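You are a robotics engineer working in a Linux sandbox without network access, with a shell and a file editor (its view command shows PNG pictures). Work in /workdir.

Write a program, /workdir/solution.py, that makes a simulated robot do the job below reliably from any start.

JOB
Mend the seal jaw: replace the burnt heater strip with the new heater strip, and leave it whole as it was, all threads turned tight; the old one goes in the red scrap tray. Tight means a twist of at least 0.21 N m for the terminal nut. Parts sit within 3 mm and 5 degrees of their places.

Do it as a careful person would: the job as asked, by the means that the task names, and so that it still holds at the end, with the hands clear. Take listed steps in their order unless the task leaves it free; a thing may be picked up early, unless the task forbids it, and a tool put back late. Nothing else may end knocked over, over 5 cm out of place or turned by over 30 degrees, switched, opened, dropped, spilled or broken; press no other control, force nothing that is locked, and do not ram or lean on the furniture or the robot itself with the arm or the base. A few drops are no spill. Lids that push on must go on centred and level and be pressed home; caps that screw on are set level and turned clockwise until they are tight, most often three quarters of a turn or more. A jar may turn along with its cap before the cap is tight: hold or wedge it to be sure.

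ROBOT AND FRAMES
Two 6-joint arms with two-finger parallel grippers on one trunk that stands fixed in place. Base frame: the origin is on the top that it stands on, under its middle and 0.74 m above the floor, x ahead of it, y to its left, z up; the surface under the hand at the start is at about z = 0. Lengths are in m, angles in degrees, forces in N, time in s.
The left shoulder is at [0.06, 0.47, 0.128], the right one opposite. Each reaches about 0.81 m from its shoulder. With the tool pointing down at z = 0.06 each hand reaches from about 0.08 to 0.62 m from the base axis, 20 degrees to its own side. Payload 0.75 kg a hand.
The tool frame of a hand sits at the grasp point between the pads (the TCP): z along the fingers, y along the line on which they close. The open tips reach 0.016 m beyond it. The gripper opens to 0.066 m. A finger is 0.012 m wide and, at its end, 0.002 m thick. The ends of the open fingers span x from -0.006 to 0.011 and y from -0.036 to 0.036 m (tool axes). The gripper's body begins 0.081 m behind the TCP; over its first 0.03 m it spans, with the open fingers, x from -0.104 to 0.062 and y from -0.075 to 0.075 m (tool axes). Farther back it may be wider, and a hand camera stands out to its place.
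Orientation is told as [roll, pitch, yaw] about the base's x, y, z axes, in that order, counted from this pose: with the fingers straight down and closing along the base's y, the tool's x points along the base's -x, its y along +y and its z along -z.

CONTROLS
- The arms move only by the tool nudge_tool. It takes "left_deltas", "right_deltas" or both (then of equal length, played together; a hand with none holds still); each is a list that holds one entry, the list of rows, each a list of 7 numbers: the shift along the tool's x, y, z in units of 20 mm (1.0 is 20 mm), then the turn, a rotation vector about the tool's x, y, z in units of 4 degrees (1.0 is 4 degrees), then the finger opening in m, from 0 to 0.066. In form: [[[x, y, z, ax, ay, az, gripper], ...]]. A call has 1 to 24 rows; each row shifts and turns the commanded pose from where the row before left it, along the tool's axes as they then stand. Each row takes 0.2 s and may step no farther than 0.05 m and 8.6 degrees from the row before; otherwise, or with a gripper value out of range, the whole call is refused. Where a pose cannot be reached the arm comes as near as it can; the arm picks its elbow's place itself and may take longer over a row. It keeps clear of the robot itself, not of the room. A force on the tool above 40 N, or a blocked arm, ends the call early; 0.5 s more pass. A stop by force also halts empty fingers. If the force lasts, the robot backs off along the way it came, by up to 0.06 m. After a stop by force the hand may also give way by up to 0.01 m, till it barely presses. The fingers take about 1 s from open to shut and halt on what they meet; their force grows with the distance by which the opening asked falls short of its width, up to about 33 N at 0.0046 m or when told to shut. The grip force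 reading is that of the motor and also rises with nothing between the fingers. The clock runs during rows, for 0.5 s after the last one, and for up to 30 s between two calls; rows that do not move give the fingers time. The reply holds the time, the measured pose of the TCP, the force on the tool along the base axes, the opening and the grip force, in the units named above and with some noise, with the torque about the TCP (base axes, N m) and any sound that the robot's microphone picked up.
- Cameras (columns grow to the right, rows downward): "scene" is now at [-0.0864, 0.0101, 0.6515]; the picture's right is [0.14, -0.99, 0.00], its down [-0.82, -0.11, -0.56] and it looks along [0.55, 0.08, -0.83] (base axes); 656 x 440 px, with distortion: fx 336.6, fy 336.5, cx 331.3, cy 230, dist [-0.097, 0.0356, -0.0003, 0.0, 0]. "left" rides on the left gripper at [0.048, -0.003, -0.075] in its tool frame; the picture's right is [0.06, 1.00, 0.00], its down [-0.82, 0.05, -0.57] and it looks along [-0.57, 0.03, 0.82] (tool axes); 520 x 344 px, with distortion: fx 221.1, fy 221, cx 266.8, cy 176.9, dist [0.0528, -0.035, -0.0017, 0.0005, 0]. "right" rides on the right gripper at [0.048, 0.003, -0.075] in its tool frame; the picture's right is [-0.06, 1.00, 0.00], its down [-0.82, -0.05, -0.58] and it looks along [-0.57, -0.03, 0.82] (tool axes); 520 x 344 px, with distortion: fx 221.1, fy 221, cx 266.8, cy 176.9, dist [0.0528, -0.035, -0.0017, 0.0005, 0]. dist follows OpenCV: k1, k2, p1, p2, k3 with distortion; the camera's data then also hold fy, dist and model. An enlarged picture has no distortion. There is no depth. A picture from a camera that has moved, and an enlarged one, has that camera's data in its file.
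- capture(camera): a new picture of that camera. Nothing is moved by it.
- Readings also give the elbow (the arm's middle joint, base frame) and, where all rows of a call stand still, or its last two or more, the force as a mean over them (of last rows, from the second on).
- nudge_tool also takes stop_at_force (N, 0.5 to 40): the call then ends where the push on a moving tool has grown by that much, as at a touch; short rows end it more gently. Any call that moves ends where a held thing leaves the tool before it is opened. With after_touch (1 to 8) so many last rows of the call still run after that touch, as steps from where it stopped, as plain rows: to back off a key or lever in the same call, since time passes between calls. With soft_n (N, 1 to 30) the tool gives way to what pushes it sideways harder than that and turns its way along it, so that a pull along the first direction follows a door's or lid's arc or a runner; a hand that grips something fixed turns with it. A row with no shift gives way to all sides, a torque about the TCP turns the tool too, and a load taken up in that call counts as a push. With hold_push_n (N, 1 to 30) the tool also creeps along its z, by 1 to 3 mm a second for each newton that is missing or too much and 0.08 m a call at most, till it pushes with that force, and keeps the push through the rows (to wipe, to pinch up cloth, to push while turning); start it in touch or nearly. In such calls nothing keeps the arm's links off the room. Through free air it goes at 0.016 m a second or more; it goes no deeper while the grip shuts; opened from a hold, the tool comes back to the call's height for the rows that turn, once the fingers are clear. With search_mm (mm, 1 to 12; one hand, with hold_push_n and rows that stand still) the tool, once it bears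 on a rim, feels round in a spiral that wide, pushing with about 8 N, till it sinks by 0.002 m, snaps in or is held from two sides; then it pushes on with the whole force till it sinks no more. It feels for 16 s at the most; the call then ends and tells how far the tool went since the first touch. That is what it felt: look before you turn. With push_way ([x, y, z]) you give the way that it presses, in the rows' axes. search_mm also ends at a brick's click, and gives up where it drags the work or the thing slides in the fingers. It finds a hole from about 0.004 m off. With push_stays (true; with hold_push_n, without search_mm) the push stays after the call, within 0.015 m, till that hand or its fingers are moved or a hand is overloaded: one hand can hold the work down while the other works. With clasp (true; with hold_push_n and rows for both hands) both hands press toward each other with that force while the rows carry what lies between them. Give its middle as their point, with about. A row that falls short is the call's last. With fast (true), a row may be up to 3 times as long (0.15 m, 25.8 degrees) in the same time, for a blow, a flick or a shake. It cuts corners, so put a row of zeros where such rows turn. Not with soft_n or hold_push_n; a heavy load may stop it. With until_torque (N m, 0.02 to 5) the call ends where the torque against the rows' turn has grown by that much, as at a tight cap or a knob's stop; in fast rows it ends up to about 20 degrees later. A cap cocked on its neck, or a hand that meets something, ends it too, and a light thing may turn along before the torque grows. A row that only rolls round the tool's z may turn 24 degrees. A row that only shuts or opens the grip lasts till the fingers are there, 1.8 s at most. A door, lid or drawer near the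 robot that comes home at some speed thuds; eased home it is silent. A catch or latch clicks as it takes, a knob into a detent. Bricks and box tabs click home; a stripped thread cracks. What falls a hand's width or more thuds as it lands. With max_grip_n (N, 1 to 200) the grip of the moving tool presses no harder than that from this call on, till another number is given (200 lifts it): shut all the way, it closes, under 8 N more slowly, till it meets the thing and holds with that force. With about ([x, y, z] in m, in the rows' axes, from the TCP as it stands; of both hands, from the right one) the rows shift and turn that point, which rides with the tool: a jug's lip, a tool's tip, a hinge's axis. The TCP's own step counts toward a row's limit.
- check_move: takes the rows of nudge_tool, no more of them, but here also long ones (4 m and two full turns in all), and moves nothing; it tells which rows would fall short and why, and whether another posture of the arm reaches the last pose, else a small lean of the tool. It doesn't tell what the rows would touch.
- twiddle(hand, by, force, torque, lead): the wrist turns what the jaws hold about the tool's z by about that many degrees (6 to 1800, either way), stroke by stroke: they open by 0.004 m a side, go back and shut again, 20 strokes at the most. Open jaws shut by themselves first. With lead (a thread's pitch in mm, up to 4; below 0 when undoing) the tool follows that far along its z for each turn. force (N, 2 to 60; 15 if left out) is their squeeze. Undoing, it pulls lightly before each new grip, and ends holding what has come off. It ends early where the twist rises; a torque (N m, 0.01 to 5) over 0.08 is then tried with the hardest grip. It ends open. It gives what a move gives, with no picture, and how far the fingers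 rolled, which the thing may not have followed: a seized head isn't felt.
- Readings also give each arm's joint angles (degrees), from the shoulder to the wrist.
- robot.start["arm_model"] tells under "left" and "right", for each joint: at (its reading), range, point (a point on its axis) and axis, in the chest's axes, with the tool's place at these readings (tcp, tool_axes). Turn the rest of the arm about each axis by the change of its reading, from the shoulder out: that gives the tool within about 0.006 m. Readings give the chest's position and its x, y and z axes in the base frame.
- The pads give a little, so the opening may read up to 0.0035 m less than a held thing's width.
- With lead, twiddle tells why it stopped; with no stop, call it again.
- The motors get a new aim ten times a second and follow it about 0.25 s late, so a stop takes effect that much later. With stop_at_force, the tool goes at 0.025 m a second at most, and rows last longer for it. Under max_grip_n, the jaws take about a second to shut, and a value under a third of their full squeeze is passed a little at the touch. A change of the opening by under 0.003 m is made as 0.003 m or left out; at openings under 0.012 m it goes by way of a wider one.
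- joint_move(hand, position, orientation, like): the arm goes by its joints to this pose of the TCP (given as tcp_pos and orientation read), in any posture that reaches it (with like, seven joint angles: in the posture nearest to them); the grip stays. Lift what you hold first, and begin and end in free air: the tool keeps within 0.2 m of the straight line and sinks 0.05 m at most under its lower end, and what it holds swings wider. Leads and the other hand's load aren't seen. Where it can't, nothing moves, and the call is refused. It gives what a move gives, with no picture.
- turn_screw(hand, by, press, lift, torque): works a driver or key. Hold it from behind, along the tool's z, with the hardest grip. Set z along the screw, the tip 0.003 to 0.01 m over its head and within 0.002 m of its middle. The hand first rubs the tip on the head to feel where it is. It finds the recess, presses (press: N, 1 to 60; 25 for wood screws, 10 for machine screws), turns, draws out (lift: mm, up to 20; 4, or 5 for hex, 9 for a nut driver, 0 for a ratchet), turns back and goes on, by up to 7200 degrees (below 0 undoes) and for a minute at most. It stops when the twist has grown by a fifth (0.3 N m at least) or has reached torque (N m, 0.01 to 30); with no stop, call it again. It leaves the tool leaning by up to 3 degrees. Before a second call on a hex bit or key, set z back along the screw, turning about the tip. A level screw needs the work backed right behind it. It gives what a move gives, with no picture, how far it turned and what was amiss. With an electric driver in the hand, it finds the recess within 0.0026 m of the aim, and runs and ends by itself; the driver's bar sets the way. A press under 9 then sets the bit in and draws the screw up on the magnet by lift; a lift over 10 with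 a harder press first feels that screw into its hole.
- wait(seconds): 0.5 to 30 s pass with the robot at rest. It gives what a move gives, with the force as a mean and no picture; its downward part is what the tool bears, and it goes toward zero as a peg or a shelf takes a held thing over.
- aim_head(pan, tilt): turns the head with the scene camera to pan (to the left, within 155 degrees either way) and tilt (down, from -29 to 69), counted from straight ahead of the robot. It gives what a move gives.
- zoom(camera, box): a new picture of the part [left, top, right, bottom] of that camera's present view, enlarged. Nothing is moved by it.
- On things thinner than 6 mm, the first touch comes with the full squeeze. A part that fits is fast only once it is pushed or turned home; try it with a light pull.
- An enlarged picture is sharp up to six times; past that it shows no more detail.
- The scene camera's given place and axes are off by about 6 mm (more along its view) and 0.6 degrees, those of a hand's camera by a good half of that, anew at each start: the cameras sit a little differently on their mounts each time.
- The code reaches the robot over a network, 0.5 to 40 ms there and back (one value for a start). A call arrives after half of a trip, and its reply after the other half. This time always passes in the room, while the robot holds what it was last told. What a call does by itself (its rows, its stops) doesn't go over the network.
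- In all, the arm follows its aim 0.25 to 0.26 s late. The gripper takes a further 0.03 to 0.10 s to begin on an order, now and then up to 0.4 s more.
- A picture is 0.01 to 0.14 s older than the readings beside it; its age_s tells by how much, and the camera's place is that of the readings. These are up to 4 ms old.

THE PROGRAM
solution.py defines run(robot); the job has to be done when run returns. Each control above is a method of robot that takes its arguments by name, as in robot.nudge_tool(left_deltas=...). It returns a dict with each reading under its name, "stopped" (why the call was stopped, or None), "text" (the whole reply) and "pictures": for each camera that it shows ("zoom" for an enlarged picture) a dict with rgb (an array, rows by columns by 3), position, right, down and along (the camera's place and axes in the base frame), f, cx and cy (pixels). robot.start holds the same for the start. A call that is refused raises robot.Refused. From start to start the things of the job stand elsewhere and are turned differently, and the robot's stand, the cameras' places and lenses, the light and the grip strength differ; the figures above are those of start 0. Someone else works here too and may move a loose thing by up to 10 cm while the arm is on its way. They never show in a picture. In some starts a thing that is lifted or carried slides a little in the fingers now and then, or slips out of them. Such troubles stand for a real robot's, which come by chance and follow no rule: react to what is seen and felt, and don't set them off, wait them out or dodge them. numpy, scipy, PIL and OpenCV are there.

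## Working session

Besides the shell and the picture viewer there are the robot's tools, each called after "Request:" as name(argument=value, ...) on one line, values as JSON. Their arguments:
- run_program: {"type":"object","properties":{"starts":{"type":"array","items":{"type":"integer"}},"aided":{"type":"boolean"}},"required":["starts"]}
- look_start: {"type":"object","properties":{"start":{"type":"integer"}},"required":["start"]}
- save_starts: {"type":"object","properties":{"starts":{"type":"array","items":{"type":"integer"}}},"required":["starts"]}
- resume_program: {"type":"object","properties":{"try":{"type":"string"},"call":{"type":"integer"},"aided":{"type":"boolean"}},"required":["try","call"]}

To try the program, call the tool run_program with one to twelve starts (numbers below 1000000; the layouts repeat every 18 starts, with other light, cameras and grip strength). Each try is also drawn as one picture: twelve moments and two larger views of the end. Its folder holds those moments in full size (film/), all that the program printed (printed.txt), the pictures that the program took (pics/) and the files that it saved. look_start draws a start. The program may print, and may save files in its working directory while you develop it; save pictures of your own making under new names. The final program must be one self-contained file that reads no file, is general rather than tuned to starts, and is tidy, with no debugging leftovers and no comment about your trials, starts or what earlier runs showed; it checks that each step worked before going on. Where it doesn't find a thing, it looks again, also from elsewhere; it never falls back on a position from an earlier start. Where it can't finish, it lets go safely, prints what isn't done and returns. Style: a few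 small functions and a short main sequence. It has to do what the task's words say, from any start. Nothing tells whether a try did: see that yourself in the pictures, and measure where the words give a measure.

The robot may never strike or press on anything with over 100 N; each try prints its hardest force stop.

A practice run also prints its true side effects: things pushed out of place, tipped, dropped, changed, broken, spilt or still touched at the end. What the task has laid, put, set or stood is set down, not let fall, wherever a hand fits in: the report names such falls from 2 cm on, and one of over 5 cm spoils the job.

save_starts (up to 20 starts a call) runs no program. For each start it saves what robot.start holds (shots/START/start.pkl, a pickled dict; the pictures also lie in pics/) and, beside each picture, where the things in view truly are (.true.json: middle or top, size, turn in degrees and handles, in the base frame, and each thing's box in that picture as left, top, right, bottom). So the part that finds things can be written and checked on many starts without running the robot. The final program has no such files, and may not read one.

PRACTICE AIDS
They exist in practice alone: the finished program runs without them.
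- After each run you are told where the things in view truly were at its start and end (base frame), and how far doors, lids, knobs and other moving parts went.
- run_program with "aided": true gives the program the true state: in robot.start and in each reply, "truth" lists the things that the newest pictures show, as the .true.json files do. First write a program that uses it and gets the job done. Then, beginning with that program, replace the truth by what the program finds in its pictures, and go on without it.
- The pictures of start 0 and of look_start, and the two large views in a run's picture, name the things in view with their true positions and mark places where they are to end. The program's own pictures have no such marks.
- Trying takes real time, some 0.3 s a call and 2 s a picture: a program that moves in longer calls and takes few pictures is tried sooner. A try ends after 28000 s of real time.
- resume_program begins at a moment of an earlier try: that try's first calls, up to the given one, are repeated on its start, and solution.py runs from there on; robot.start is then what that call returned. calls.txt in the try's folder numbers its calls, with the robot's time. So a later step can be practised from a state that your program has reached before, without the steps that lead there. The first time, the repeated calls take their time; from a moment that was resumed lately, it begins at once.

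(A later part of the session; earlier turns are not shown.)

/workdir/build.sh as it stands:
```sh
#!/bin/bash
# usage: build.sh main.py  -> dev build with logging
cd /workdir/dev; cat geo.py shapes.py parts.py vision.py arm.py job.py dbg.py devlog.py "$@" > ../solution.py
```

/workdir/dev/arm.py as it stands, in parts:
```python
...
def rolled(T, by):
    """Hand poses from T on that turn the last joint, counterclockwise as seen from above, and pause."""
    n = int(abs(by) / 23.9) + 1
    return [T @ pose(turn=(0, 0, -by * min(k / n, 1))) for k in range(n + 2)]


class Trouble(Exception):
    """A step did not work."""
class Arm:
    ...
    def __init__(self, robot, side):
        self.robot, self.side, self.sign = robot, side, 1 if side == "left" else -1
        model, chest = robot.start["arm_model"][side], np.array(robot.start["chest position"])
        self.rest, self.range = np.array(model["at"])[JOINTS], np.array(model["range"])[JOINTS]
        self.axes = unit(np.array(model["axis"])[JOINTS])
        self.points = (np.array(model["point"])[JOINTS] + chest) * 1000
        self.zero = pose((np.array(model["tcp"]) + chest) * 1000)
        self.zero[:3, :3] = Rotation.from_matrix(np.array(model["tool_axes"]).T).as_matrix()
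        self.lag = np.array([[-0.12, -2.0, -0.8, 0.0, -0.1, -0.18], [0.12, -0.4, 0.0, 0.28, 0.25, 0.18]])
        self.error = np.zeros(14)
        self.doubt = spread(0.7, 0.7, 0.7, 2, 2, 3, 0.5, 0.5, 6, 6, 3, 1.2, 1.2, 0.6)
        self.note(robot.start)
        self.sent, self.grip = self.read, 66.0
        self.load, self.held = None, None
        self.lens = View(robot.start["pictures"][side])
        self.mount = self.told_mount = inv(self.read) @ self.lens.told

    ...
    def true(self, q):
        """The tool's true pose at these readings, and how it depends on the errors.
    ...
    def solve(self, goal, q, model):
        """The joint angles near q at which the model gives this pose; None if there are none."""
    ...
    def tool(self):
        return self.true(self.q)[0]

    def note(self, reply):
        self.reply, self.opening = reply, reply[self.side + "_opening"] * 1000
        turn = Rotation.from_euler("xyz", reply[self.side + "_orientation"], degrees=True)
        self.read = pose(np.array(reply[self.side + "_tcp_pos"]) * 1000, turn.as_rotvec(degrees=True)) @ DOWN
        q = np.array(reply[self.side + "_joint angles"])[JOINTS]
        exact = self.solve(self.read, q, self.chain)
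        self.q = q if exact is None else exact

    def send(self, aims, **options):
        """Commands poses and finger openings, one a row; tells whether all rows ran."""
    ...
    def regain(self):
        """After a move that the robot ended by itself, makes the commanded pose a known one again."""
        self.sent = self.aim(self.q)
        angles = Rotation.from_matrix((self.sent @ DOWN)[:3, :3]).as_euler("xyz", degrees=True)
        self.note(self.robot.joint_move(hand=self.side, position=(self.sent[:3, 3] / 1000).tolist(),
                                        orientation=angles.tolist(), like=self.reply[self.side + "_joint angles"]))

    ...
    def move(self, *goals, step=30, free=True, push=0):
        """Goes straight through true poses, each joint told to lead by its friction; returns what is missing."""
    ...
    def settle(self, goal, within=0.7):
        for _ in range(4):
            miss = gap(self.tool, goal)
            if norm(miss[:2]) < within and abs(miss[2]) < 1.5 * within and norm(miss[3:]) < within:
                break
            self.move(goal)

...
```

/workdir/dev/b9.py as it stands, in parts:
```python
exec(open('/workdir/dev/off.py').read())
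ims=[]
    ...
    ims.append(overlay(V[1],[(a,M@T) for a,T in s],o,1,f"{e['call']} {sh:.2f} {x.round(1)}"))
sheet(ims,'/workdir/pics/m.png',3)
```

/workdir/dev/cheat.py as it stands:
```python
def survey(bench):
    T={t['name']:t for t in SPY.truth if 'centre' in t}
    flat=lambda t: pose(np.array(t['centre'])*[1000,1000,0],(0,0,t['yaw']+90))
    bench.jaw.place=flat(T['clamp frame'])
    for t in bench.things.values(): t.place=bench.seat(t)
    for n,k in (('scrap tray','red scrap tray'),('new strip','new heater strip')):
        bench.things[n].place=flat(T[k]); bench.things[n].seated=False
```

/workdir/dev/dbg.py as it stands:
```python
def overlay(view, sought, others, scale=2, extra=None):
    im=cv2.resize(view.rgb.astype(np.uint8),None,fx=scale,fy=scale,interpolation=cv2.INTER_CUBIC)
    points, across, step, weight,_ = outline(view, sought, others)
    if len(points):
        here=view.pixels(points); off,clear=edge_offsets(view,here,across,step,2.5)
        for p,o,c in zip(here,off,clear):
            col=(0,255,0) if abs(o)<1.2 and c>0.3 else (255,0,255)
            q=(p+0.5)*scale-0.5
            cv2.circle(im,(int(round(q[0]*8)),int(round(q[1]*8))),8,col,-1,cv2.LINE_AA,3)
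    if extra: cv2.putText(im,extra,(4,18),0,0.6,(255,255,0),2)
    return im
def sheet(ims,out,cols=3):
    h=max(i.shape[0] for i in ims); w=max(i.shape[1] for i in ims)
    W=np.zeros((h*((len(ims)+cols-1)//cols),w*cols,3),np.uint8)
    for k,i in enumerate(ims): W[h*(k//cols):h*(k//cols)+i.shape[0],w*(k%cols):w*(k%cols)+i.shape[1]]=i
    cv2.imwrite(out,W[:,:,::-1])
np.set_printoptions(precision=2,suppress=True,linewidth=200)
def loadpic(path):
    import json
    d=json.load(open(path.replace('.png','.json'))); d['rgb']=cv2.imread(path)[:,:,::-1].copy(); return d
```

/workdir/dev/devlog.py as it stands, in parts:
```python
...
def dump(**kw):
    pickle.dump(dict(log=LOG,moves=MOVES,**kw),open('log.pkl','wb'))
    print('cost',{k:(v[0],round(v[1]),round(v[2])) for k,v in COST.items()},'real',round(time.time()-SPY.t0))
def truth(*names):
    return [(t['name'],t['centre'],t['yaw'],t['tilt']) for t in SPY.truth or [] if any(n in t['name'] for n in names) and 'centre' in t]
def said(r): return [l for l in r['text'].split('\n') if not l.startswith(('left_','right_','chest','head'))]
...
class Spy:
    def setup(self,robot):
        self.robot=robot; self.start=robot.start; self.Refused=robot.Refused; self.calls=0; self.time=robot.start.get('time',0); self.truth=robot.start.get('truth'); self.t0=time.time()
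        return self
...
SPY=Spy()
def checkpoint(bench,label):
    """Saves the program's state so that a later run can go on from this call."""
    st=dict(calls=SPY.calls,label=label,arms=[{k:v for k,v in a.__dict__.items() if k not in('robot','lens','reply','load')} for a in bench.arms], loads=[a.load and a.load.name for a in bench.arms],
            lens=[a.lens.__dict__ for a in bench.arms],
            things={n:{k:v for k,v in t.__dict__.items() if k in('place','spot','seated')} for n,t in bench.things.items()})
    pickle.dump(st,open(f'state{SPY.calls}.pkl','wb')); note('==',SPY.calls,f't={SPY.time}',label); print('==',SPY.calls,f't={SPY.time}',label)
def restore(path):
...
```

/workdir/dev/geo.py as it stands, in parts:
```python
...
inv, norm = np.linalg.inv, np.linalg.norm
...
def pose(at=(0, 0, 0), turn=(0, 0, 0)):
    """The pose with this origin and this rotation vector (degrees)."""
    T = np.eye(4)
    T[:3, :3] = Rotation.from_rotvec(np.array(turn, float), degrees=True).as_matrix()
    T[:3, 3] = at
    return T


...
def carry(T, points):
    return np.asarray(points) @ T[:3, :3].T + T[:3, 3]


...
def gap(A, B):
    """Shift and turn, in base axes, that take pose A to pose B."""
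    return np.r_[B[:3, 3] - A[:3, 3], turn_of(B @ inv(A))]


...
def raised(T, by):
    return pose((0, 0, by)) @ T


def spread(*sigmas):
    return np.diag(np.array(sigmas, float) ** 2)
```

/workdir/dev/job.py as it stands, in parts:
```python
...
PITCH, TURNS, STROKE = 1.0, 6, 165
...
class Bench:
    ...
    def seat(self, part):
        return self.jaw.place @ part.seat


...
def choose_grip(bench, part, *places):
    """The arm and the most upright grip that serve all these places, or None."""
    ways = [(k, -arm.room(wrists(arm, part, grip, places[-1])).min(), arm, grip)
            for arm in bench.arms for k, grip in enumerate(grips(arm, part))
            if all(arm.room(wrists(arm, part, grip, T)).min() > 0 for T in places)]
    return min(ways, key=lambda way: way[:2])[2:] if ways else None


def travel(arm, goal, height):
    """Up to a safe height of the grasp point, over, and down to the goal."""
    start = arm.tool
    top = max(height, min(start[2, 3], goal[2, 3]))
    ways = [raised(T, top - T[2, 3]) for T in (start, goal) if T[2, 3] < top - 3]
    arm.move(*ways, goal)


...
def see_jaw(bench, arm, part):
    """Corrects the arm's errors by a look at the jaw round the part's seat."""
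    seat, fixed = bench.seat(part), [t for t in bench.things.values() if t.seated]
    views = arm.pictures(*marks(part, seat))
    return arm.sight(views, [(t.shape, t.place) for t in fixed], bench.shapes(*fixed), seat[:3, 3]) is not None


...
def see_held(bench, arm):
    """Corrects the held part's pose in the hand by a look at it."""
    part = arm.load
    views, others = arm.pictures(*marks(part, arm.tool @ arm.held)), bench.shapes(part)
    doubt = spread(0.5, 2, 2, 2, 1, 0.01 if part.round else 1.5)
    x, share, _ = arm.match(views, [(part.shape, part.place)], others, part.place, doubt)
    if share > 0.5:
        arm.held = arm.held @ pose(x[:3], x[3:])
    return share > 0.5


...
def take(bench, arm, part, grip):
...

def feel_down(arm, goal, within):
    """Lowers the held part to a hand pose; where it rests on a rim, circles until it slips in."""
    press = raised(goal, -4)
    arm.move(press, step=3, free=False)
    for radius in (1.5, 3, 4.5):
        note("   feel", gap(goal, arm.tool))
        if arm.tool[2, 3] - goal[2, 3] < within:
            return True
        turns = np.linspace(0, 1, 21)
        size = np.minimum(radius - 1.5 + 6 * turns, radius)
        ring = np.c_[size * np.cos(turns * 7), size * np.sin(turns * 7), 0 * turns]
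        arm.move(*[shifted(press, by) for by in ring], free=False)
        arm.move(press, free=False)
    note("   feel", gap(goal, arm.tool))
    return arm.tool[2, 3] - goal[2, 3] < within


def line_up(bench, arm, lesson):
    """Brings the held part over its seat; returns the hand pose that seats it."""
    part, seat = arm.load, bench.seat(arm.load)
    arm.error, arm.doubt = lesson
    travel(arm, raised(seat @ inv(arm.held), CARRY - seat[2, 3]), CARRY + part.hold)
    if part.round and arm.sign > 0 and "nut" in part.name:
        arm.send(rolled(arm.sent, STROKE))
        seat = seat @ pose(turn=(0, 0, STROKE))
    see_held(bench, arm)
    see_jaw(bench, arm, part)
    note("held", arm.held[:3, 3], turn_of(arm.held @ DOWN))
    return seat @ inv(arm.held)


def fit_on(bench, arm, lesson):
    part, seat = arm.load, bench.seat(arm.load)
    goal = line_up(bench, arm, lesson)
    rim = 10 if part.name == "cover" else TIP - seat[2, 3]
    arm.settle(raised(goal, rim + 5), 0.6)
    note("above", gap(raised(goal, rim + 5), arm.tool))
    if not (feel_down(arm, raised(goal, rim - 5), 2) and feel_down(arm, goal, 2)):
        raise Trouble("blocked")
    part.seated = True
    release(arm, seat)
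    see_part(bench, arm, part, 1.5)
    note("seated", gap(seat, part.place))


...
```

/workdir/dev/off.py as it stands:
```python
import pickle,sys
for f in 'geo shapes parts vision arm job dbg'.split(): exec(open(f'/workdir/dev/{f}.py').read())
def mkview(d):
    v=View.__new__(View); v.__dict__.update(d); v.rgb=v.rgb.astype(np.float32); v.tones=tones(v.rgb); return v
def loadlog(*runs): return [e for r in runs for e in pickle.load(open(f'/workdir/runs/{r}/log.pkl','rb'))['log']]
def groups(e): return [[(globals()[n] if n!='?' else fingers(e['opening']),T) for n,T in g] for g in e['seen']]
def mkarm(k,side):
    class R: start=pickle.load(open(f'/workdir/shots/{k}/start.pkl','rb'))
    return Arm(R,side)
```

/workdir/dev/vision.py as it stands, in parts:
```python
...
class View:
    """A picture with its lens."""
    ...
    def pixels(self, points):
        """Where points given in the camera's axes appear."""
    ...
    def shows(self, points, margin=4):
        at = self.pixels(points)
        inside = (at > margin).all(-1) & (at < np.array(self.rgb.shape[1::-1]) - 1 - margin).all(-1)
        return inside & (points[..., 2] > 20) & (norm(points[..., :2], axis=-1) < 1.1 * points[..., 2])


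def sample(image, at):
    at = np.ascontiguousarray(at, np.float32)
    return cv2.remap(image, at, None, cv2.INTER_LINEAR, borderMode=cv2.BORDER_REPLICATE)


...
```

```bash
cd /workdir; cat runs/016_start4/notes.txt | cut -c1-400
```

```text
  [311] t=441.2 BUSH share 1.00 x [-0.06  0.68 -1.38 -0.36 -0.05 -0.  ] sd [0.13 0.23 0.42 0.81 0.72 0.01]
  [313] t=441.2 BASE+STRIP+COVER+FRAME share 0.84 x [ 0.21  0.63 -2.28 -0.39 -0.27 -0.03] sd [0.07 0.07 0.22 0.14 0.09 0.07]
held [ 0.03 -0.02 20.05] [ 0.98  1.55 89.89]
  [315] t=441.2 BASE+STRIP+COVER+FRAME share 0.84 x [ 0.01  0.01  0.02 -0.18 -0.15 -0.02] sd [0.07 0.06 0.2  0.13 0.08 0.07]
direct (0, 0) above [ 0.48 -0.36 25.01] touch [-0.88 -1.34 16.56 -0.4   0.2  -0.09] end [-0.88 -1.34 16.56 -0.4   0.2  -0.09] 9.6 16.1 [-0.3, -0.7, -2.7]
direct (0.8, 0) above [ 0.58  0.64 25.5 ] touch [ 0.   -0.94 15.57 -0.5   0.3   0.22] end [ 0.   -0.94 15.57 -0.5   0.3   0.22] 7.0 16.1 [-0.4, -2.3, -2.7]
direct (-0.8, 0) above [-1.02 -0.27 24.8 ] touch [-1.19 -0.85 15.76 -0.4   0.3  -0.28] end [-1.19 -0.85 15.76 -0.4   0.3  -0.28] 4.2 16.1 [-1.3, -0.6, -2.7]
direct (0, 0.8) above [-0.02  0.63 24.61] touch [-0.49 -0.44 16.16 -0.51  0.4   0.02] end [-0.49 -0.44 16.16 -0.51  0.4   0.02] 2.9 16.1 [-1.5, -1.9, -2.3]
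direct (0, -0.8) above [ 0.16 -0.26 24.8 ] touch [-0.5  -1.74 16.26 -0.2   0.21 -0.08] end [-0.5  -1.74 16.26 -0.2   0.21 -0.08] 7.0 16.1 [-0.9, -1.9, -3.3]
direct (1.5, 0) above [ 1.35 -0.06 25.19] touch [ 1.42 -0.5  20.03 -0.1   0.11  0.01] end [ 1.42 -0.5  20.03 -0.1   0.11  0.01] 5.8 16.1 [-0.8, -0.1, 6.3]
direct (-1.5, 0) above [-1.22  0.23 24.8 ] touch [-1.28 -1.04 16.66 -0.19  0.   -0.29] end [-1.28 -1.04 16.66 -0.19  0.   -0.29] 2.9 16.1 [1.2, 0.6, -0.7]
direct (0, 1.5) above [ 0.08  1.74 24.89] touch [-0.78 -0.64 16.57 -0.61  0.39  0.02] end [-0.78 -0.64 16.57 -0.61  0.39  0.02] 5.6 16.1 [-1.8, -2.9, -2.5]
direct (0, -1.5) above [ 0.37 -1.76 25.51] touch [-0.37 -2.52 19.74 -0.2   0.1  -0.29] end [-0.37 -2.52 19.74 -0.2   0.1  -0.29] 4.5 16.1 [-0.1, 0.4, 5.3]
  [359] t=504.3 BUSH share 1.00 x [ 0.01  0.04 -0.07 -0.06 -0.06 -0.  ] sd [0.13 0.23 0.41 0.78 0.71 0.01]
raster (2, 0) above [ 2.34 -0.09 25.32] touch [ 1.8  -1.33 19.76 -0.27  0.16  0.11] end [ 0.19 -0.97 16.67 -0.27  0.35 -0.38] 16.5 16.1 [1.4, 4.6, -1.0]
raster (-2, 0) above [-2.2   0.29 25.13] touch [-2.84 -0.66 19.77 -0.26  0.04 -0.19] end [-1.28 -1.17 18.07 -0.26  0.04 -0.29] 14.9 16.1 [1.1, 0.5, -3.5]
raster (0, 2) above [ 0.37  2.2  24.92] touch [ 0.23  1.56 19.75 -0.06 -0.05 -0.2 ] end [ 0.13  2.06 19.65 -0.06  0.05 -0.09] 13.2 16.1 [4.3, 6.4, 4.5]
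raster (0, -2) above [ 0.35 -2.3  25.72] touch [ 0.11 -2.85 19.76 -0.06 -0.04 -0.09] end [-0.71 -1.38 16.97 -0.17  0.25 -0.28] 12.1 16.1 [3.5, 6.3, -0.8]
raster (1.5, -1.5) above [ 1.83 -1.99 25.52] touch [ 1.59 -1.34 19.75 -0.07  0.16 -0.09] end [-0.3  -1.47 16.38 -0.36  0.15  0.12] 16.1 16.1 [-0.7, 1.3, -1.0]
  [405] t=584.6 BUSH share 1.00 x [ 0.   -0.01  0.04 -0.06 -0.08 -0.  ] sd [0.13 0.23 0.42 0.78 0.71 0.01]
!! 410 ['time: 602.8', "right joints allow a turn about the tool's z of: [200.0, -140.0]", 'the right tool went since the first touch: [-0.0033, -0.0003, -0.0203]', 'stopped in row 1 (right hand): it sank and bears again, or is held from two sides; the commanded pose is now the measured one']
['time: 603.5']
builtin (2, 0) above [ 1.91  0.32 24.86] touch [ 2.27  0.19 19.98 -0.12 -0.01  0.11] end [-1.44 -0.6   0.01 -0.3  -0.54 -0.97] 19.7 16.1 [-0.9, -1.1, -2.1]
!! 419 ['time: 624.3', "right joints allow a turn about the tool's z of: [210.0, -140.0]", 'the right tool went since the first touch: [0.0014, -0.0018, -0.0201]', 'stopped in row 1 (right hand): it sank and bears again, or is held from two sides; the commanded pose is now the measured one']
['time: 625.0']
builtin (-2, 0) above [-1.64  0.4  25.06] touch [-1.98  0.46 19.79 -0.12 -0.03 -0.09] end [-0.72 -1.69  0.26  0.6  -0.27  0.14] 19.6 16.1 [-1.1, -2.9, -3.0]
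!! 428 ['time: 643.0', "right joints allow a turn about the tool's z of: [200.0, -140.0]", 'the right tool went since the first touch: [-0.0009, -0.0038, -0.0203]', 'stopped in row 1 (right hand): it sank and bears again, or is held from two sides; the commanded pose is now the measured one']
['time: 643.7']
builtin (0, 2) above [-0.55  1.1  24.37] touch [-0.79  1.37 19.98 -0.12  0.08  0.01] end [-1.22 -1.6  -0.04  0.8  -0.37 -0.17] 16.8 16.1 [0.5, 0.4, -1.4]
['time: 668.4', "right joints allow a turn about the tool's z of: [210.0, -140.0]", 'the right tool went since the first touch: [0.0001, -0.0014, -0.0002]']
builtin (0, -2) above [-0.27 -2.29 24.97] touch [ 0.07 -1.73 19.48  0.08 -0.01  0.11] end [-0.31 -1.78 -0.29  1.8  -0.16  1.64] 22.8 16.1 [-1.1, -0.1, -3.0]
!! 440 ['time: 688.1', "right joints allow a turn about the tool's z of: [200.0, -140.0]", 'the right tool went since the first touch: [-0.0033, -0.0001, -0.0204]', 'stopped in row 1 (right hand): it sank and bears again, or is held from two sides; the commanded pose is now the measured one']
['time: 688.8']
builtin (1.5, -1.5) above [ 1.71 -1.78 25.16] touch [ 1.37 -1.63 19.59 -0.12  0.09 -0.09] end [-1.15 -0.51 -0.39 -0.3  -0.33 -0.96] 18.5 16.1 [-2.7, -3.1, -2.3]
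  [445] t=691.5 BUSH share 1.00 x [-0.   -0.14  0.17 -1.35  0.06 -0.  ] sd [0.13 0.25 0.41 0.81 0.73 0.01]
```

```bash
cd /workdir/dev; python3 - <<'E'
s=open('job.py').read()
a=s.index('def feel_down'); b=s.index('def line_up')
s=s[:a]+'''def feel_down(arm, goal):
    """Lowers the held part to a hand pose; where it rests on a rim, lets the robot feel for the hole."""
    arm.move(goal, step=3, free=False, push=3)
    note("   feel", gap(goal, arm.tool))
    if arm.tool[2, 3] - goal[2, 3] > 1.5:
        if arm.send([arm.sent], hold_push_n=6, search_mm=5):
            arm.regain()
        note("   search", gap(goal, arm.tool))
    return arm.tool[2, 3] - goal[2, 3] < 1.5


'''+s[b:]
s=s.replace('''    if not (feel_down(arm, raised(goal, rim - 5), 2) and feel_down(arm, goal, 2)):
        raise Trouble("blocked")
''','''    if not (feel_down(arm, raised(goal, rim - 3)) and feel_down(arm, goal)):
        raise Trouble("blocked")
''')
s=s.replace("doubt = spread(0.5, 2, 2, 2, 1, 0.01 if part.round else 1.5)","doubt = spread(0.3, 1.5, 1.5, *((0.5, 0.3, 0.01) if part.round else (2, 0.3, 0.7)))")
open('job.py','w').write(s)
E
cat > e10.py <<'E'
def tq(a): return a.reply[a.side+'_wrist_torque'], a.reply[a.side+'_ft_force'], a.reply[a.side+'_grip_force'], a.opening, round(a.q[5],1)
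def run(robot):
    robot=SPY.setup(robot)
    bench=restore('/workdir/runs/015_start4/state308.pkl'); T=bench.things; a=bench.arms[1]; p=a.load; seat=bench.seat(p)
    try:
        err,d=a.lesson; fit_on(bench,a,(err,d+spread(*[0]*8,1,2,2,0,0,0)))
        p=T['right nut']; seat=bench.seat(p); a,g=choose_grip(bench,p,p.place,seat)
        a.grip=p.width+16; travel(a,raised(seat@g,20),112); see_jaw(bench,a,p); lesson=(a.error.copy(),a.doubt.copy())
        take(bench,a,p,g); a.lesson=lesson; checkpoint(bench,'nut held')
        goal=line_up(bench,a,lesson)
        a.settle(raised(goal,13),0.5); note('above',gap(goal,a.tool))
        a.move(raised(goal,6),step=2,free=False,push=3); note('touch',gap(goal,a.tool),tq(a))
        robot.capture(camera='right'); note(truth('nut'))
        a.send(rolled(a.sent,-STROKE)); note('first',gap(goal,a.tool)[:3],tq(a),said(a.reply))
        robot.capture(camera='right'); note(truth('nut'))
        for k in range(18):
            back=rolled(raised(a.sent,-PITCH*STROKE/360),STROKE)
            a.send([38]+back+[0],max_grip_n=10); t1=tq(a)
            ok=a.send(back[-3::-1],until_torque=0.1); note(k,SPY.calls,gap(goal,a.tool)[:3],t1,tq(a),said(a.reply))
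            if k<3 or k>10 or not ok: robot.capture(camera='right'); note(truth('nut'))
            if not ok: break
        checkpoint(bench,'nut down')
    except Trouble as e: print(e)
    finally:
        dump()
E
cd ..; ./build.sh cheat.py e10.py
```

```text
(no output)
```

Request:
resume_program(try="015_start4", call=308, aided=true)

```text
start 4: the program ran to its end; ended at 568 s after 73 calls; force stops 0; side effects: sj nut1 is still touched; picture: runs/017_start4/film.png
truly, at the start (base frame, m): new heater strip middle [0.311, -0.311, 0.005], turned -165.0 degrees; seal cover middle [0.25, -0.05, 0.047], turned -90.0 degrees; clamp frame middle [0.25, -0.05, 0.05], turned -90.0 degrees; terminal nut middle [0.25, 0.05, 0.073], turned -90.0 degrees; terminal nut middle [0.25, -0.15, 0.073], turned -90.0 degrees; red scrap tray top [0.36, 0.23, 0.004], turned -90.0 degrees; red scrap tray middle [0.36, 0.23, 0.015], turned -90.0 degrees; leaflet middle [0.58, -0.176, 0.133], turned -93.0 degrees
truly, at the end (base frame, m): new heater strip middle [0.251, -0.05, 0.041], turned -90.0 degrees; seal cover middle [0.251, -0.05, 0.047], turned -90.0 degrees; clamp frame middle [0.25, -0.051, 0.05], turned -90.0 degrees; ceramic bush middle [0.2, 0.139, 0.006], turned -90.0 degrees; ceramic bush middle [0.25, -0.149, 0.06], turned -90.0 degrees; terminal nut middle [0.165, 0.094, 0.008], turned -110.0 degrees; terminal nut middle [0.25, -0.15, 0.073], turned 9.0 degrees; burnt heater strip middle [0.361, 0.229, 0.009], turned -90.0 degrees; red scrap tray top [0.36, 0.23, 0.004], turned -90.0 degrees; red scrap tray middle [0.36, 0.23, 0.015], turned -90.0 degrees; leaflet middle [0.58, -0.176, 0.133], turned -93.0 degrees
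== 337 t=466.1 nut held
== 381 t=568.0 nut down
cost {'nudge_tool': (47, 258, 128), 'capture': (16, 17, 0), 'zoom': (9, 6, 0), 'joint_move': (1, 2, 1)} real 288
```

```bash
cd /workdir; cat runs/017_start4/notes.txt | cut -c1-420
```

```text
  [311] t=441.2 BUSH share 1.00 x [-0.06  0.64 -1.22 -0.05 -0.   -0.  ] sd [0.08 0.21 0.38 0.44 0.29 0.01]
  [313] t=441.2 BASE+STRIP+COVER+FRAME share 0.83 x [ 0.3   0.81 -2.33 -0.41 -0.21 -0.04] sd [0.06 0.07 0.22 0.14 0.08 0.07]
held [ 0.07 -0.02 19.89] [ 0.7   1.34 89.9 ]
above [ 0.24 -0.35 -0.26  0.06 -0.13 -0.  ]
   feel [-0.33 -0.93 -2.09 -0.34  0.07  0.02]
   feel [-0.28 -0.35  0.08 -0.34  0.28 -0.04]
  [320] t=450.0 BUSH share 0.97 x [ 0.49  0.53  0.11  0.09 -0.11 -0.  ] sd [0.07 0.15 0.43 0.43 0.34 0.28]
seated [ 0.24  0.27 -0.    0.   -0.    0.  ]
  [323] t=451.9 BASE+STRIP+COVER+FRAME+B share 0.88 x [-0.38 -0.17  0.16 -0.4  -0.11  0.03] sd [0.05 0.07 0.16 0.09 0.06 0.05]
  [326] t=455.5 NUT share 0.84 x [ 0.72 -0.55  1.05  0.1  -0.05  0.  ] sd [0.1  0.15 0.34 0.42 0.39 0.42]
  [329] t=457.2 NUT share 0.89 x [-0.19 -0.5   0.34 -0.08 -0.01  0.02] sd [0.1  0.15 0.3  0.4  0.38 0.44]
shut right nut 27.900000000000002 [-0.55  0.02  0.22 -0.04  0.07  0.22]
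lifted 27.900000000000002 [-0.42 -0.3  -0.91 -0.19  0.24  0.15]
  [337] t=466.1 NUT share 0.74 x [-0.41 -0.63 -0.57 -0.06 -0.08  0.  ] sd [0.12 0.21 0.35 0.47 0.29 0.01]
== 337 t=466.1 nut held
  [340] t=468.7 NUT share 0.77 x [-0.14 -0.04  0.15 -0.12 -0.03  0.  ] sd [0.1  0.2  0.33 0.46 0.29 0.01]
  [342] t=468.7 BASE+STRIP+COVER+FRAME+B share 0.82 x [ 0.04 -0.13 -0.07 -0.13 -0.1  -0.04] sd [0.13 0.08 0.24 0.12 0.12 0.06]
held [ 0.67 -0.01 18.64] [ 0.25 -0.04 90.22]
above [ 0.17  0.39 13.3   0.08  0.05  0.17]
touch [-0.68 -0.98  5.95 -0.32  0.24 -0.02] ([-0.02, -0.02, 0.05], [0.4, 2.2, 2.3], 33.2, 27.900000000000002, np.float64(-33.0))
[('terminal nut', [0.165, 0.094, 0.008], -110.0, 0), ('terminal nut', [0.25, -0.15, 0.079], 21.0, 0)]
first [-1.97 -2.73  5.48] ([0.0, 0.02, 0.08], [0.1, 0.6, 0.9], 33.4, 27.900000000000002, np.float64(131.7)) ['time: 478.2', "right joints allow a turn about the tool's z of: [40.0, -300.0]"]
[('terminal nut', [0.165, 0.094, 0.008], -110.0, 0), ('terminal nut', [0.25, -0.15, 0.079], -144.0, 0)]
0 351 [-1.68 -3.73  4.69] ([0.28, -0.01, -0.03], [0.5, 0.3, 0.3], 9.0, 29.5, np.float64(-32.8)) ([-0.27, 0.06, 0.1], [1.6, 2.4, 6.3], 9.0, 29.5, np.float64(131.6)) ['time: 485.3', "right joints allow a turn about the tool's z of: [40.0, -300.0]"]
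[('terminal nut', [0.165, 0.094, 0.008], -110.0, 0), ('terminal nut', [0.25, -0.15, 0.078], 51.0, 0)]
1 354 [-1.99 -2.24  4.47] ([-0.05, -0.01, 0.02], [-0.1, -1.7, 1.9], 8.1, 28.5, np.float64(-33.1)) ([-0.15, 0.21, 0.05], [-0.6, 0.2, 0.6], 8.0, 28.2, np.float64(131.8)) ['time: 492.1', "right joints allow a turn about the tool's z of: [40.0, -300.0]"]
[('terminal nut', [0.165, 0.094, 0.008], -110.0, 0), ('terminal nut', [0.25, -0.15, 0.078], -112.0, 0)]
2 357 [-1.4  -3.54  3.89] ([-0.22, 0.16, -0.02], [1.0, 3.0, 5.0], 9.2, 29.5, np.float64(-32.7)) ([0.17, -0.14, 0.0], [-0.9, -2.9, 0.7], 8.7, 29.5, np.float64(131.5)) ['time: 498.0', "right joints allow a turn about the tool's z of: [40.0, -300.0]"]
[('terminal nut', [0.165, 0.094, 0.008], -110.0, 0), ('terminal nut', [0.25, -0.15, 0.078], 83.0, 0)]
3 360 [-1.29 -4.14  3.6 ] ([0.13, 0.09, -0.08], [-0.8, -1.3, 0.0], 8.3, 29.1, np.float64(-32.5)) ([-0.05, 0.05, 0.08], [0.5, -0.7, 4.9], 9.2, 28.2, np.float64(131.7)) ['time: 505.0', "right joints allow a turn about the tool's z of: [40.0, -300.0]"]
4 362 [-1.7  -3.24  2.99] ([-0.22, 0.12, 0.01], [1.3, 2.8, 3.3], 8.8, 29.5, np.float64(-32.7)) ([0.14, 0.02, 0.02], [-1.1, -3.1, 0.5], 8.8, 29.5, np.float64(131.8)) ['time: 512.1', "right joints allow a turn about the tool's z of: [40.0, -300.0]"]
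5 364 [-1.8  -3.25  2.39] ([-0.17, 0.11, 0.02], [-0.3, -1.0, 3.3], 8.9, 28.8, np.float64(-32.6)) ([0.14, 0.02, 0.03], [-1.2, -3.1, 1.3], 9.6, 28.2, np.float64(132.0)) ['time: 519.1', "right joints allow a turn about the tool's z of: [40.0, -300.0]"]
6 366 [-1.8  -3.25  2.2 ] ([-0.24, 0.1, -0.01], [-0.2, 0.1, 3.2], 9.1, 29.5, np.float64(-32.6)) ([0.15, 0.03, 0.04], [-1.0, -2.9, -0.1], 8.7, 29.5, np.float64(131.9)) ['time: 526.1', "right joints allow a turn about the tool's z of: [40.0, -300.0]"]
7 368 [-1.91 -3.15  1.79] ([-0.1, 0.11, -0.02], [0.5, 0.8, 4.4], 8.5, 28.8, np.float64(-32.8)) ([0.11, 0.11, 0.01], [-0.8, -2.2, -0.1], 9.1, 28.2, np.float64(132.0)) ['time: 533.1', "right joints allow a turn about the tool's z of: [40.0, -300.0]"]
8 370 [-1.81 -3.46  1.1 ] ([0.27, 0.0, -0.02], [-1.8, -2.2, 0.5], 8.8, 29.5, np.float64(-32.9)) ([0.19, -0.19, 0.1], [-2.3, -3.6, -0.6], 9.0, 29.5, np.float64(131.6)) ['time: 539.0', "right joints allow a turn about the tool's z of: [40.0, -300.0]"]
9 372 [-1.92 -3.06  0.6 ] ([0.21, 0.01, -0.04], [-0.6, -0.2, -0.5], 9.5, 28.8, np.float64(-32.8)) ([0.07, 0.09, 0.02], [-0.1, -1.8, 4.1], 9.9, 28.2, np.float64(132.0)) ['time: 545.5', "right joints allow a turn about the tool's z of: [40.0, -300.0]"]
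10 374 [-2.22 -2.67  0.19] ([-0.16, 0.05, 0.0], [-1.0, -0.5, 2.7], 9.4, 29.5, np.float64(-32.8)) ([-0.03, 0.2, 0.0], [-1.3, -2.2, 2.3], 8.8, 29.5, np.float64(132.0)) ['time: 552.5', "right joints allow a turn about the tool's z of: [40.0, -300.0]"]
11 376 [-2.03 -2.77 -0.31] ([-0.12, 0.01, 0.01], [-0.3, 0.0, 2.6], 8.2, 28.8, np.float64(-32.6)) ([0.11, 0.13, 0.0], [-1.9, -2.8, 1.1], 8.9, 28.2, np.float64(131.8)) ['time: 560.0', "right joints allow a turn about the tool's z of: [40.0, -300.0]"]
[('terminal nut', [0.165, 0.094, 0.008], -110.0, 0), ('terminal nut', [0.25, -0.15, 0.074], 69.0, 0)]
!! 379 ['time: 567.3', "right joints allow a turn about the tool's z of: [40.0, -300.0]", 'stopped in row 7 (right hand): the torque grew by the amount asked; the commanded pose is now the measured one']
12 380 [-2.5  -1.9  -0.71] ([-0.11, 0.07, 0.03], [-1.6, -0.1, 3.3], 8.7, 29.5, np.float64(-33.1)) ([0.18, -0.05, 0.0], [-1.0, -1.3, -1.3], 10.7, 29.1, np.float64(130.6)) ['time: 568.0']
[('terminal nut', [0.165, 0.094, 0.008], -110.0, 0), ('terminal nut', [0.25, -0.15, 0.073], 9.0, 0)]
== 381 t=568.0 nut down
```

```bash
cd /workdir/dev; grep stroke ../runs/015_start4/notes.txt | cut -c1-100; cat > e11.py <<'E'
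def tq(a): return a.reply[a.side+'_wrist_torque'], a.reply[a.side+'_ft_force'], a.reply[a.side+'_grip_force'], round(a.opening,1), round(float(a.q[5]),1)
def run(robot):
    robot=SPY.setup(robot)
    bench=restore('/workdir/runs/017_start4/state381.pkl'); T=bench.things; a=bench.arms[1]; p=a.load; seat=bench.seat(p)
    try:
        goal=seat@inv(a.held)
        a.send([40]); a.send(rolled(a.sent,STROKE)); a.load=None
        a.settle(goal,0.5); note(gap(goal,a.tool))
        for force,n,by in ((10,8,3),(200,30,2)):
            a.send([0],max_grip_n=force); note('grip',force,tq(a))
            for k in range(n):
                T0=a.sent@pose(turn=(0,0,by)); a.send([T0,T0,T0]); note(k,tq(a),round(a.solve(a.sent,a.q,a.chain)[5],1),[l for l in said(a.reply)[2:]])
                if k%4==3: robot.capture(camera='right'); note(truth('nut')[1])
            a.send([40]); note('open',tq(a)); a.settle(goal,0.5)
    except Trouble as e: print(e)
    finally:
        dump()
E
cd ..; ./build.sh cheat.py e11.py
```

```text
stroke 165 27.599999999999998 [ 0.78  0.52 18.14]
stroke 330 28.8 [ 0.68  0.33 18.82]
stroke 495 27.900000000000002 [ 0.68 -0.39 19.73]
stroke 660 28.5 [ 0.47 -0.67 20.3 ]
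stroke 825 28.8 [ 0.59  0.23 20.52]
stroke 990 27.900000000000002 [ 0.7  -0.08 21.32]
stroke 1155 29.1 [ 0.8   0.54 22.01]
stroke 1320 27.599999999999998 [ 0.81  0.13 22.52]
stroke 1485 28.8 [ 0.7  -0.47 23.11]
stroke 1650 27.900000000000002 [ 0.91 -0.08 23.62]
stroke 1815 28.8 [ 0.72  0.13 23.82]
stroke 1980 28.5 [ 0.83  0.44 24.81]
stroke 2145 27.900000000000002 [ 0.54 -0.09 25.33]
stroke 2310 29.1 [ 0.44  0.42 25.62]
stroke 165 28.8 [-0.44 -0.12 18.61]
stroke 330 27.900000000000002 [-0.44 -0.12 19.11]
stroke 495 28.8 [-0.63  0.19 19.61]
stroke 660 27.900000000000002 [-0.52 -0.61 20.23]
stroke 825 28.8 [-0.62  0.49 20.9 ]
stroke 990 27.900000000000002 [-0.32 -0.81 21.42]
stroke 1155 28.8 [-0.52  0.7  21.99]
stroke 1320 27.900000000000002 [-0.41 -1.01 22.53]
stroke 1485 28.8 [-0.42  0.2  22.99]
stroke 1650 27.900000000000002 [-0.5  -0.7  23.62]
stroke 1815 28.8 [-0.51  0.3  23.89]
stroke 1980 27.900000000000002 [-0.4  -0.9  24.72]
stroke 2145 28.8 [-0.9   0.11 25.19]
stroke 2310 27.900000000000002 [-0.89 -0.09 25.6 ]
```

Request:
resume_program(try="017_start4", call=381, aided=true)

```text
start 4: the program ran to its end; ended at 630 s after 59 calls; force stops 0; side effects: none; picture: runs/018_start4/film.png
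truly, at the start (base frame, m): new heater strip middle [0.311, -0.311, 0.005], turned -165.0 degrees; seal cover middle [0.25, -0.05, 0.047], turned -90.0 degrees; clamp frame middle [0.25, -0.05, 0.05], turned -90.0 degrees; terminal nut middle [0.25, 0.05, 0.073], turned -90.0 degrees; terminal nut middle [0.25, -0.15, 0.073], turned -90.0 degrees; red scrap tray top [0.36, 0.23, 0.004], turned -90.0 degrees; red scrap tray middle [0.36, 0.23, 0.015], turned -90.0 degrees; leaflet middle [0.58, -0.176, 0.133], turned -93.0 degrees
truly, at the end (base frame, m): new heater strip middle [0.251, -0.05, 0.041], turned -90.0 degrees; seal cover middle [0.251, -0.05, 0.047], turned -90.0 degrees; clamp frame middle [0.25, -0.051, 0.05], turned -90.0 degrees; ceramic bush middle [0.2, 0.139, 0.006], turned -90.0 degrees; terminal nut middle [0.165, 0.094, 0.008], turned -110.0 degrees; terminal nut middle [0.25, -0.15, 0.073], turned -20.0 degrees; burnt heater strip middle [0.361, 0.229, 0.009], turned -90.0 degrees; red scrap tray top [0.36, 0.23, 0.004], turned -90.0 degrees; red scrap tray middle [0.36, 0.23, 0.015], turned -90.0 degrees; leaflet middle [0.58, -0.176, 0.133], turned -93.0 degrees
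cost {'nudge_tool': (50, 195, 62), 'capture': (9, 10, 0)} real 204
```

```bash
cd /workdir; cat runs/018_start4/notes.txt | cut -c1-220
```

```text
[-0.22  0.08  0.38 -0.1  -0.15  0.09]
grip 10 ([0.19, -0.15, 0.03], [-3.2, -3.9, 0.0], 9.1, 29.1, -32.8)
0 ([0.22, -0.07, 0.06], [-2.3, -3.4, -0.3], 8.4, 29.1, -30.3) -30.0 []
1 ([0.15, -0.09, 0.06], [-2.2, -2.9, -0.2], 9.1, 28.5, -27.3) -27.0 []
2 ([-0.29, 0.05, 0.1], [0.9, 3.0, 1.4], 8.4, 28.2, -24.4) -24.0 []
3 ([0.24, 0.0, 0.13], [-2.1, -3.5, 0.7], 8.5, 28.2, -22.3) -21.0 []
('terminal nut', [0.25, -0.15, 0.073], 9.0, 0)
4 ([0.26, -0.01, 0.15], [-2.0, -3.4, 0.0], 10.8, 28.8, -19.0) -18.0 []
5 ([-0.03, 0.13, 0.16], [2.1, 1.5, 0.3], 10.3, 28.8, -16.1) -15.0 []
6 ([0.03, 0.12, 0.17], [1.2, 1.8, -0.6], 10.9, 29.1, -13.0) -12.0 []
7 ([0.09, 0.07, 0.2], [0.3, 1.3, -0.7], 12.0, 29.5, -10.2) -9.0 []
('terminal nut', [0.25, -0.15, 0.073], 8.0, 0)
open ([0.15, -0.07, -0.03], [-1.8, -2.7, -1.5], 0.1, 40.3, -9.0)
grip 200 ([0.11, -0.02, 0.01], [-1.9, -1.3, -0.3], 32.8, 28.8, -32.9)
0 ([0.21, -0.07, 0.16], [-2.5, -3.0, 0.5], 33.1, 28.8, -32.2) -31.0 []
1 ([0.18, -0.08, 0.14], [-2.0, -3.1, -0.6], 33.2, 28.5, -30.0) -29.0 []
2 ([0.2, -0.08, 0.08], [-1.2, -3.0, -0.6], 33.1, 28.2, -27.9) -27.0 []
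3 ([0.19, -0.07, 0.07], [-1.6, -2.9, -0.3], 33.5, 27.9, -25.3) -25.0 []
('terminal nut', [0.25, -0.15, 0.073], 8.0, 0)
4 ([0.29, -0.13, 0.13], [-2.2, -4.4, -0.1], 32.7, 27.9, -23.7) -23.0 []
5 ([-0.3, 0.09, 0.22], [2.7, 3.3, 4.0], 32.6, 27.6, -22.6) -21.0 []
6 ([0.15, 0.07, 0.22], [-0.3, -1.9, -0.3], 33.1, 27.6, -20.8) -19.0 []
7 ([0.32, 0.0, 0.25], [-2.2, -5.3, -0.2], 33.3, 27.6, -18.6) -17.0 []
('terminal nut', [0.25, -0.15, 0.073], 4.0, 0)
8 ([-0.26, 0.17, 0.32], [1.3, 0.5, 2.5], 33.5, 27.6, -17.2) -15.0 []
9 ([-0.27, 0.21, 0.39], [2.3, 3.5, 4.0], 33.7, 27.6, -15.1) -13.0 []
10 ([-0.19, -0.25, 0.41], [-0.6, -0.3, 0.2], 33.2, 27.6, -13.3) -11.0 []
11 ([0.33, 0.05, 0.39], [-1.7, -5.6, 0.2], 32.7, 27.6, -11.3) -9.1 []
('terminal nut', [0.25, -0.15, 0.073], -2.0, 0)
12 ([-0.18, -0.21, 0.48], [0.3, -0.6, -0.2], 32.7, 27.6, -10.0) -7.1 []
13 ([0.33, 0.06, 0.45], [-1.4, -4.3, 0.0], 32.7, 27.9, -7.8) -5.1 []
14 ([-0.17, -0.18, 0.54], [-0.2, -1.3, 0.3], 32.9, 27.9, -6.4) -3.1 []
15 ([-0.23, 0.19, 0.5], [0.5, 1.8, 2.8], 33.3, 27.9, -4.2) -1.1 []
('terminal nut', [0.25, -0.15, 0.073], -8.0, 0)
16 ([-0.1, 0.31, 0.55], [1.7, 0.1, 1.6], 33.2, 27.9, -2.8) 0.9 []
17 ([-0.19, 0.2, 0.59], [2.1, 0.9, 3.1], 32.7, 27.9, -0.5) 2.9 []
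18 ([-0.15, -0.16, 0.71], [-0.2, -2.3, -0.5], 33.1, 27.9, 0.6) 4.9 []
19 ([-0.04, -0.08, 0.74], [0.9, -1.4, -0.4], 32.9, 27.9, 2.6) 6.9 []
('terminal nut', [0.25, -0.15, 0.073], -14.0, 0)
20 ([-0.07, 0.27, 0.68], [2.1, 0.6, 2.8], 33.6, 27.9, 4.8) 8.9 []
21 ([-0.13, -0.12, 0.71], [0.6, -1.9, 0.6], 32.7, 28.2, 6.3) 10.9 []
22 ([0.1, 0.13, 0.65], [-0.7, -2.2, 1.8], 32.8, 28.2, 9.2) 12.9 []
23 ([-0.01, 0.18, 0.58], [-0.8, -3.0, 2.6], 33.0, 28.5, 11.5) 14.9 []
('terminal nut', [0.25, -0.15, 0.073], -17.0, 0)
24 ([0.17, 0.11, 0.53], [-1.0, -5.0, 1.1], 32.5, 28.5, 13.4) 16.9 []
25 ([0.17, 0.04, 0.56], [-1.7, -4.0, 2.5], 33.1, 28.8, 15.7) 18.9 []
26 ([-0.21, 0.08, 0.67], [0.2, -2.9, 4.6], 32.8, 28.8, 17.2) 20.9 []
27 ([-0.19, 0.12, 0.61], [-1.0, -3.1, 5.8], 32.9, 28.8, 19.3) 22.9 []
('terminal nut', [0.25, -0.15, 0.073], -19.0, 0)
28 ([-0.12, 0.02, 0.63], [-1.5, -3.1, 5.5], 33.2, 28.8, 21.4) 24.9 []
29 ([-0.17, 0.04, 0.32], [-2.3, -3.2, 5.7], 32.7, 28.5, 25.1) 26.9 []
open ([-0.15, 0.11, 0.02], [-2.7, -2.9, -1.6], 0.1, 39.4, 26.8)
```

```bash
cd /workdir
ls shots shots/0 shots/0/pics; python3 - <<'E'
import json,glob
for k in range(18):
    d=json.load(open(glob.glob(f'shots/{k}/pics/*scene.true.json')[0]))
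    if k==0: print(json.dumps(d)[:1800])
    T=d if isinstance(d,list) else d['things']
    print(k,[(t['name'][:7],t.get('centre') or t.get('middle'),t.get('size'),t.get('yaw') or t.get('turn')) for t in T if t['name'][:7] in('leaflet','new hea')])
E
```

```text
shots:
0
1
10
11
12
13
14
15
16
17
2
3
4
5
6
7
8
9

shots/0:
pics
start.pkl

shots/0/pics:
000_left.json
000_left.png
000_left.true.json
000_right.json
000_right.png
000_right.true.json
000_scene.json
000_scene.png
000_scene.true.json
{"time_s": 0.0, "things": [{"name": "new heater strip", "centre": [0.148, -0.249, 0.005], "size": [0.228, 0.022, 0.01], "yaw": -117.0, "tilt": 0, "foot_top_z": [0.0, 0.01], "box": [422, 294, 536, 372]}, {"name": "seal cover", "centre": [0.15, 0.05, 0.047], "size": [0.168, 0.036, 0.021], "yaw": -90.0, "tilt": 0, "foot_top_z": [0.036, 0.057], "box": [282, 290, 372, 313]}, {"name": "clamp frame", "centre": [0.15, 0.05, 0.05], "size": [0.244, 0.044, 0.008], "yaw": -90.0, "tilt": 0, "foot_top_z": [0.046, 0.054], "box": [261, 282, 392, 322]}, {"name": "terminal nut", "centre": [0.15, 0.15, 0.073], "size": [0.03, 0.029, 0.015], "yaw": -90.0, "tilt": 0, "foot_top_z": [0.066, 0.081], "box": [264, 281, 281, 298]}, {"name": "terminal nut", "centre": [0.15, -0.05, 0.073], "size": [0.03, 0.029, 0.015], "yaw": -90.0, "tilt": 0, "foot_top_z": [0.066, 0.081], "box": [372, 296, 390, 313]}, {"name": "red scrap tray", "top": [0.26, 0.33, 0.004], "size": [0.27, 0.1], "yaw": -90.0}, {"name": "leaflet", "centre": [0.446, -0.069, 0.133], "size": [0.42, 0.193, 0.265], "yaw": -83.0, "tilt": 0, "foot_top_z": [0.0, 0.265], "box": [302, 96, 508, 238]}, {"name": "red scrap tray", "centre": [0.26, 0.33, 0.015], "size": [0.28, 0.11, 0.03], "yaw": -90.0, "tilt": 0, "foot_top_z": [0.0, 0.03], "box": [142, 214, 277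, 276]}]}
0 [('new hea', [0.148, -0.249, 0.005], [0.228, 0.022, 0.01], -117.0), ('leaflet', [0.446, -0.069, 0.133], [0.42, 0.193, 0.265], -83.0)]
1 [('new hea', [0.222, -0.28, 0.005], [0.228, 0.022, 0.01], 163.0), ('leaflet', [0.532, -0.115, 0.133], [0.42, 0.193, 0.265], -86.0)]
2 [('new hea', [0.164, -0.077, 0.005], [0.228, 0.022, 0.01], -39.0), ('leaflet', [0.636, -0.008, 0.133], [0.42, 0.193, 0.265], -98.0)]
3 [('new hea', [0.213, -0.291, 0.005], [0.228, 0.022, 0.01], 44.0), ('leaflet', [0.522, -0.058, 0.133], [0.42, 0.193, 0.265], -87.0)]
4 [('new hea', [0.311, -0.311, 0.005], [0.228, 0.022, 0.01], -165.0), ('leaflet', [0.58, -0.176, 0.133], [0.42, 0.193, 0.265], -93.0)]
5 [('new hea', [0.207, -0.283, 0.005], [0.228, 0.022, 0.01], -167.0), ('leaflet', [0.583, -0.009, 0.133], [0.42, 0.193, 0.265], -91.0)]
6 [('new hea', [0.177, -0.147, 0.005], [0.228, 0.022, 0.01], -69.0), ('leaflet', [0.641, -0.061, 0.133], [0.42, 0.193, 0.265], -97.0)]
7 [('new hea', [0.282, -0.257, 0.005], [0.228, 0.022, 0.01], -158.0), ('leaflet', [0.656, 0.071, 0.133], [0.42, 0.193, 0.265], -87.0)]
8 [('new hea', [0.209, -0.264, 0.005], [0.228, 0.022, 0.01], -41.0), ('leaflet', [0.587, 0.055, 0.133], [0.42, 0.193, 0.265], -86.0)]
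9 [('new hea', [0.193, -0.158, 0.005], [0.228, 0.022, 0.01], 115.0), ('leaflet', [0.577, -0.207, 0.133], [0.42, 0.193, 0.265], -92.0)]
10 [('new hea', [0.294, -0.32, 0.005], [0.228, 0.022, 0.01], 13.0), ('leaflet', [0.556, -0.014, 0.133], [0.42, 0.193, 0.265], -89.0)]
11 [('new hea', [0.424, -0.29, 0.005], [0.228, 0.022, 0.01], -124.0), ('leaflet', [0.574, 0.102, 0.133], [0.42, 0.193, 0.265], -91.0)]
12 [('new hea', [0.347, -0.301, 0.005], [0.228, 0.022, 0.01], -135.0), ('leaflet', [0.556, 0.068, 0.133], [0.42, 0.193, 0.265], -91.0)]
13 [('new hea', [0.204, -0.191, 0.005], [0.228, 0.022, 0.01], -114.0), ('leaflet', [0.572, -0.205, 0.133], [0.42, 0.193, 0.265], -83.0)]
14 [('new hea', [0.183, -0.285, 0.005], [0.228, 0.022, 0.01], -3.0), ('leaflet', [0.541, 0.066, 0.133], [0.42, 0.193, 0.265], -85.0)]
15 [('new hea', [0.315, -0.289, 0.005], [0.228, 0.022, 0.01], 125.0), ('leaflet', [0.618, 0.029, 0.133], [0.42, 0.193, 0.265], -88.0)]
16 [('new hea', [0.301, -0.313, 0.005], [0.228, 0.022, 0.01], -173.0), ('leaflet', [0.582, -0.151, 0.133], [0.42, 0.193, 0.265], -87.0)]
17 [('new hea', [0.384, -0.33, 0.005], [0.228, 0.022, 0.01], -93.0), ('leaflet', [0.552, -0.074, 0.133], [0.42, 0.193, 0.265], -93.0)]
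```

```bash
cd /workdir/dev; cat > s1.py <<'E'
exec(open('/workdir/dev/off.py').read())
ims=[]
for k in (0,1,2,5,7,9,12,14,16):
    st=pickle.load(open(f'/workdir/shots/{k}/start.pkl','rb')); v=View(st['pictures']['scene'])
    X,Y=np.meshgrid(np.arange(700,-100,-2.),np.arange(600,-600,-2.),indexing='ij')
    P=np.dstack([X,Y,0*X]).reshape(-1,3)
    at=v.pixels(carry(inv(v.told),P)).reshape(*X.shape,2)
    im=sample(v.rgb,at).astype(np.uint8); im[~v.shows(carry(inv(v.told),P)).reshape(X.shape)]=0
    cv2.putText(im,str(k),(4,20),0,0.8,(255,255,0),2); ims.append(im)
sheet(ims,'/workdir/pics/m.png',3)
E
python3 s1.py
```

```text
(no output)
```

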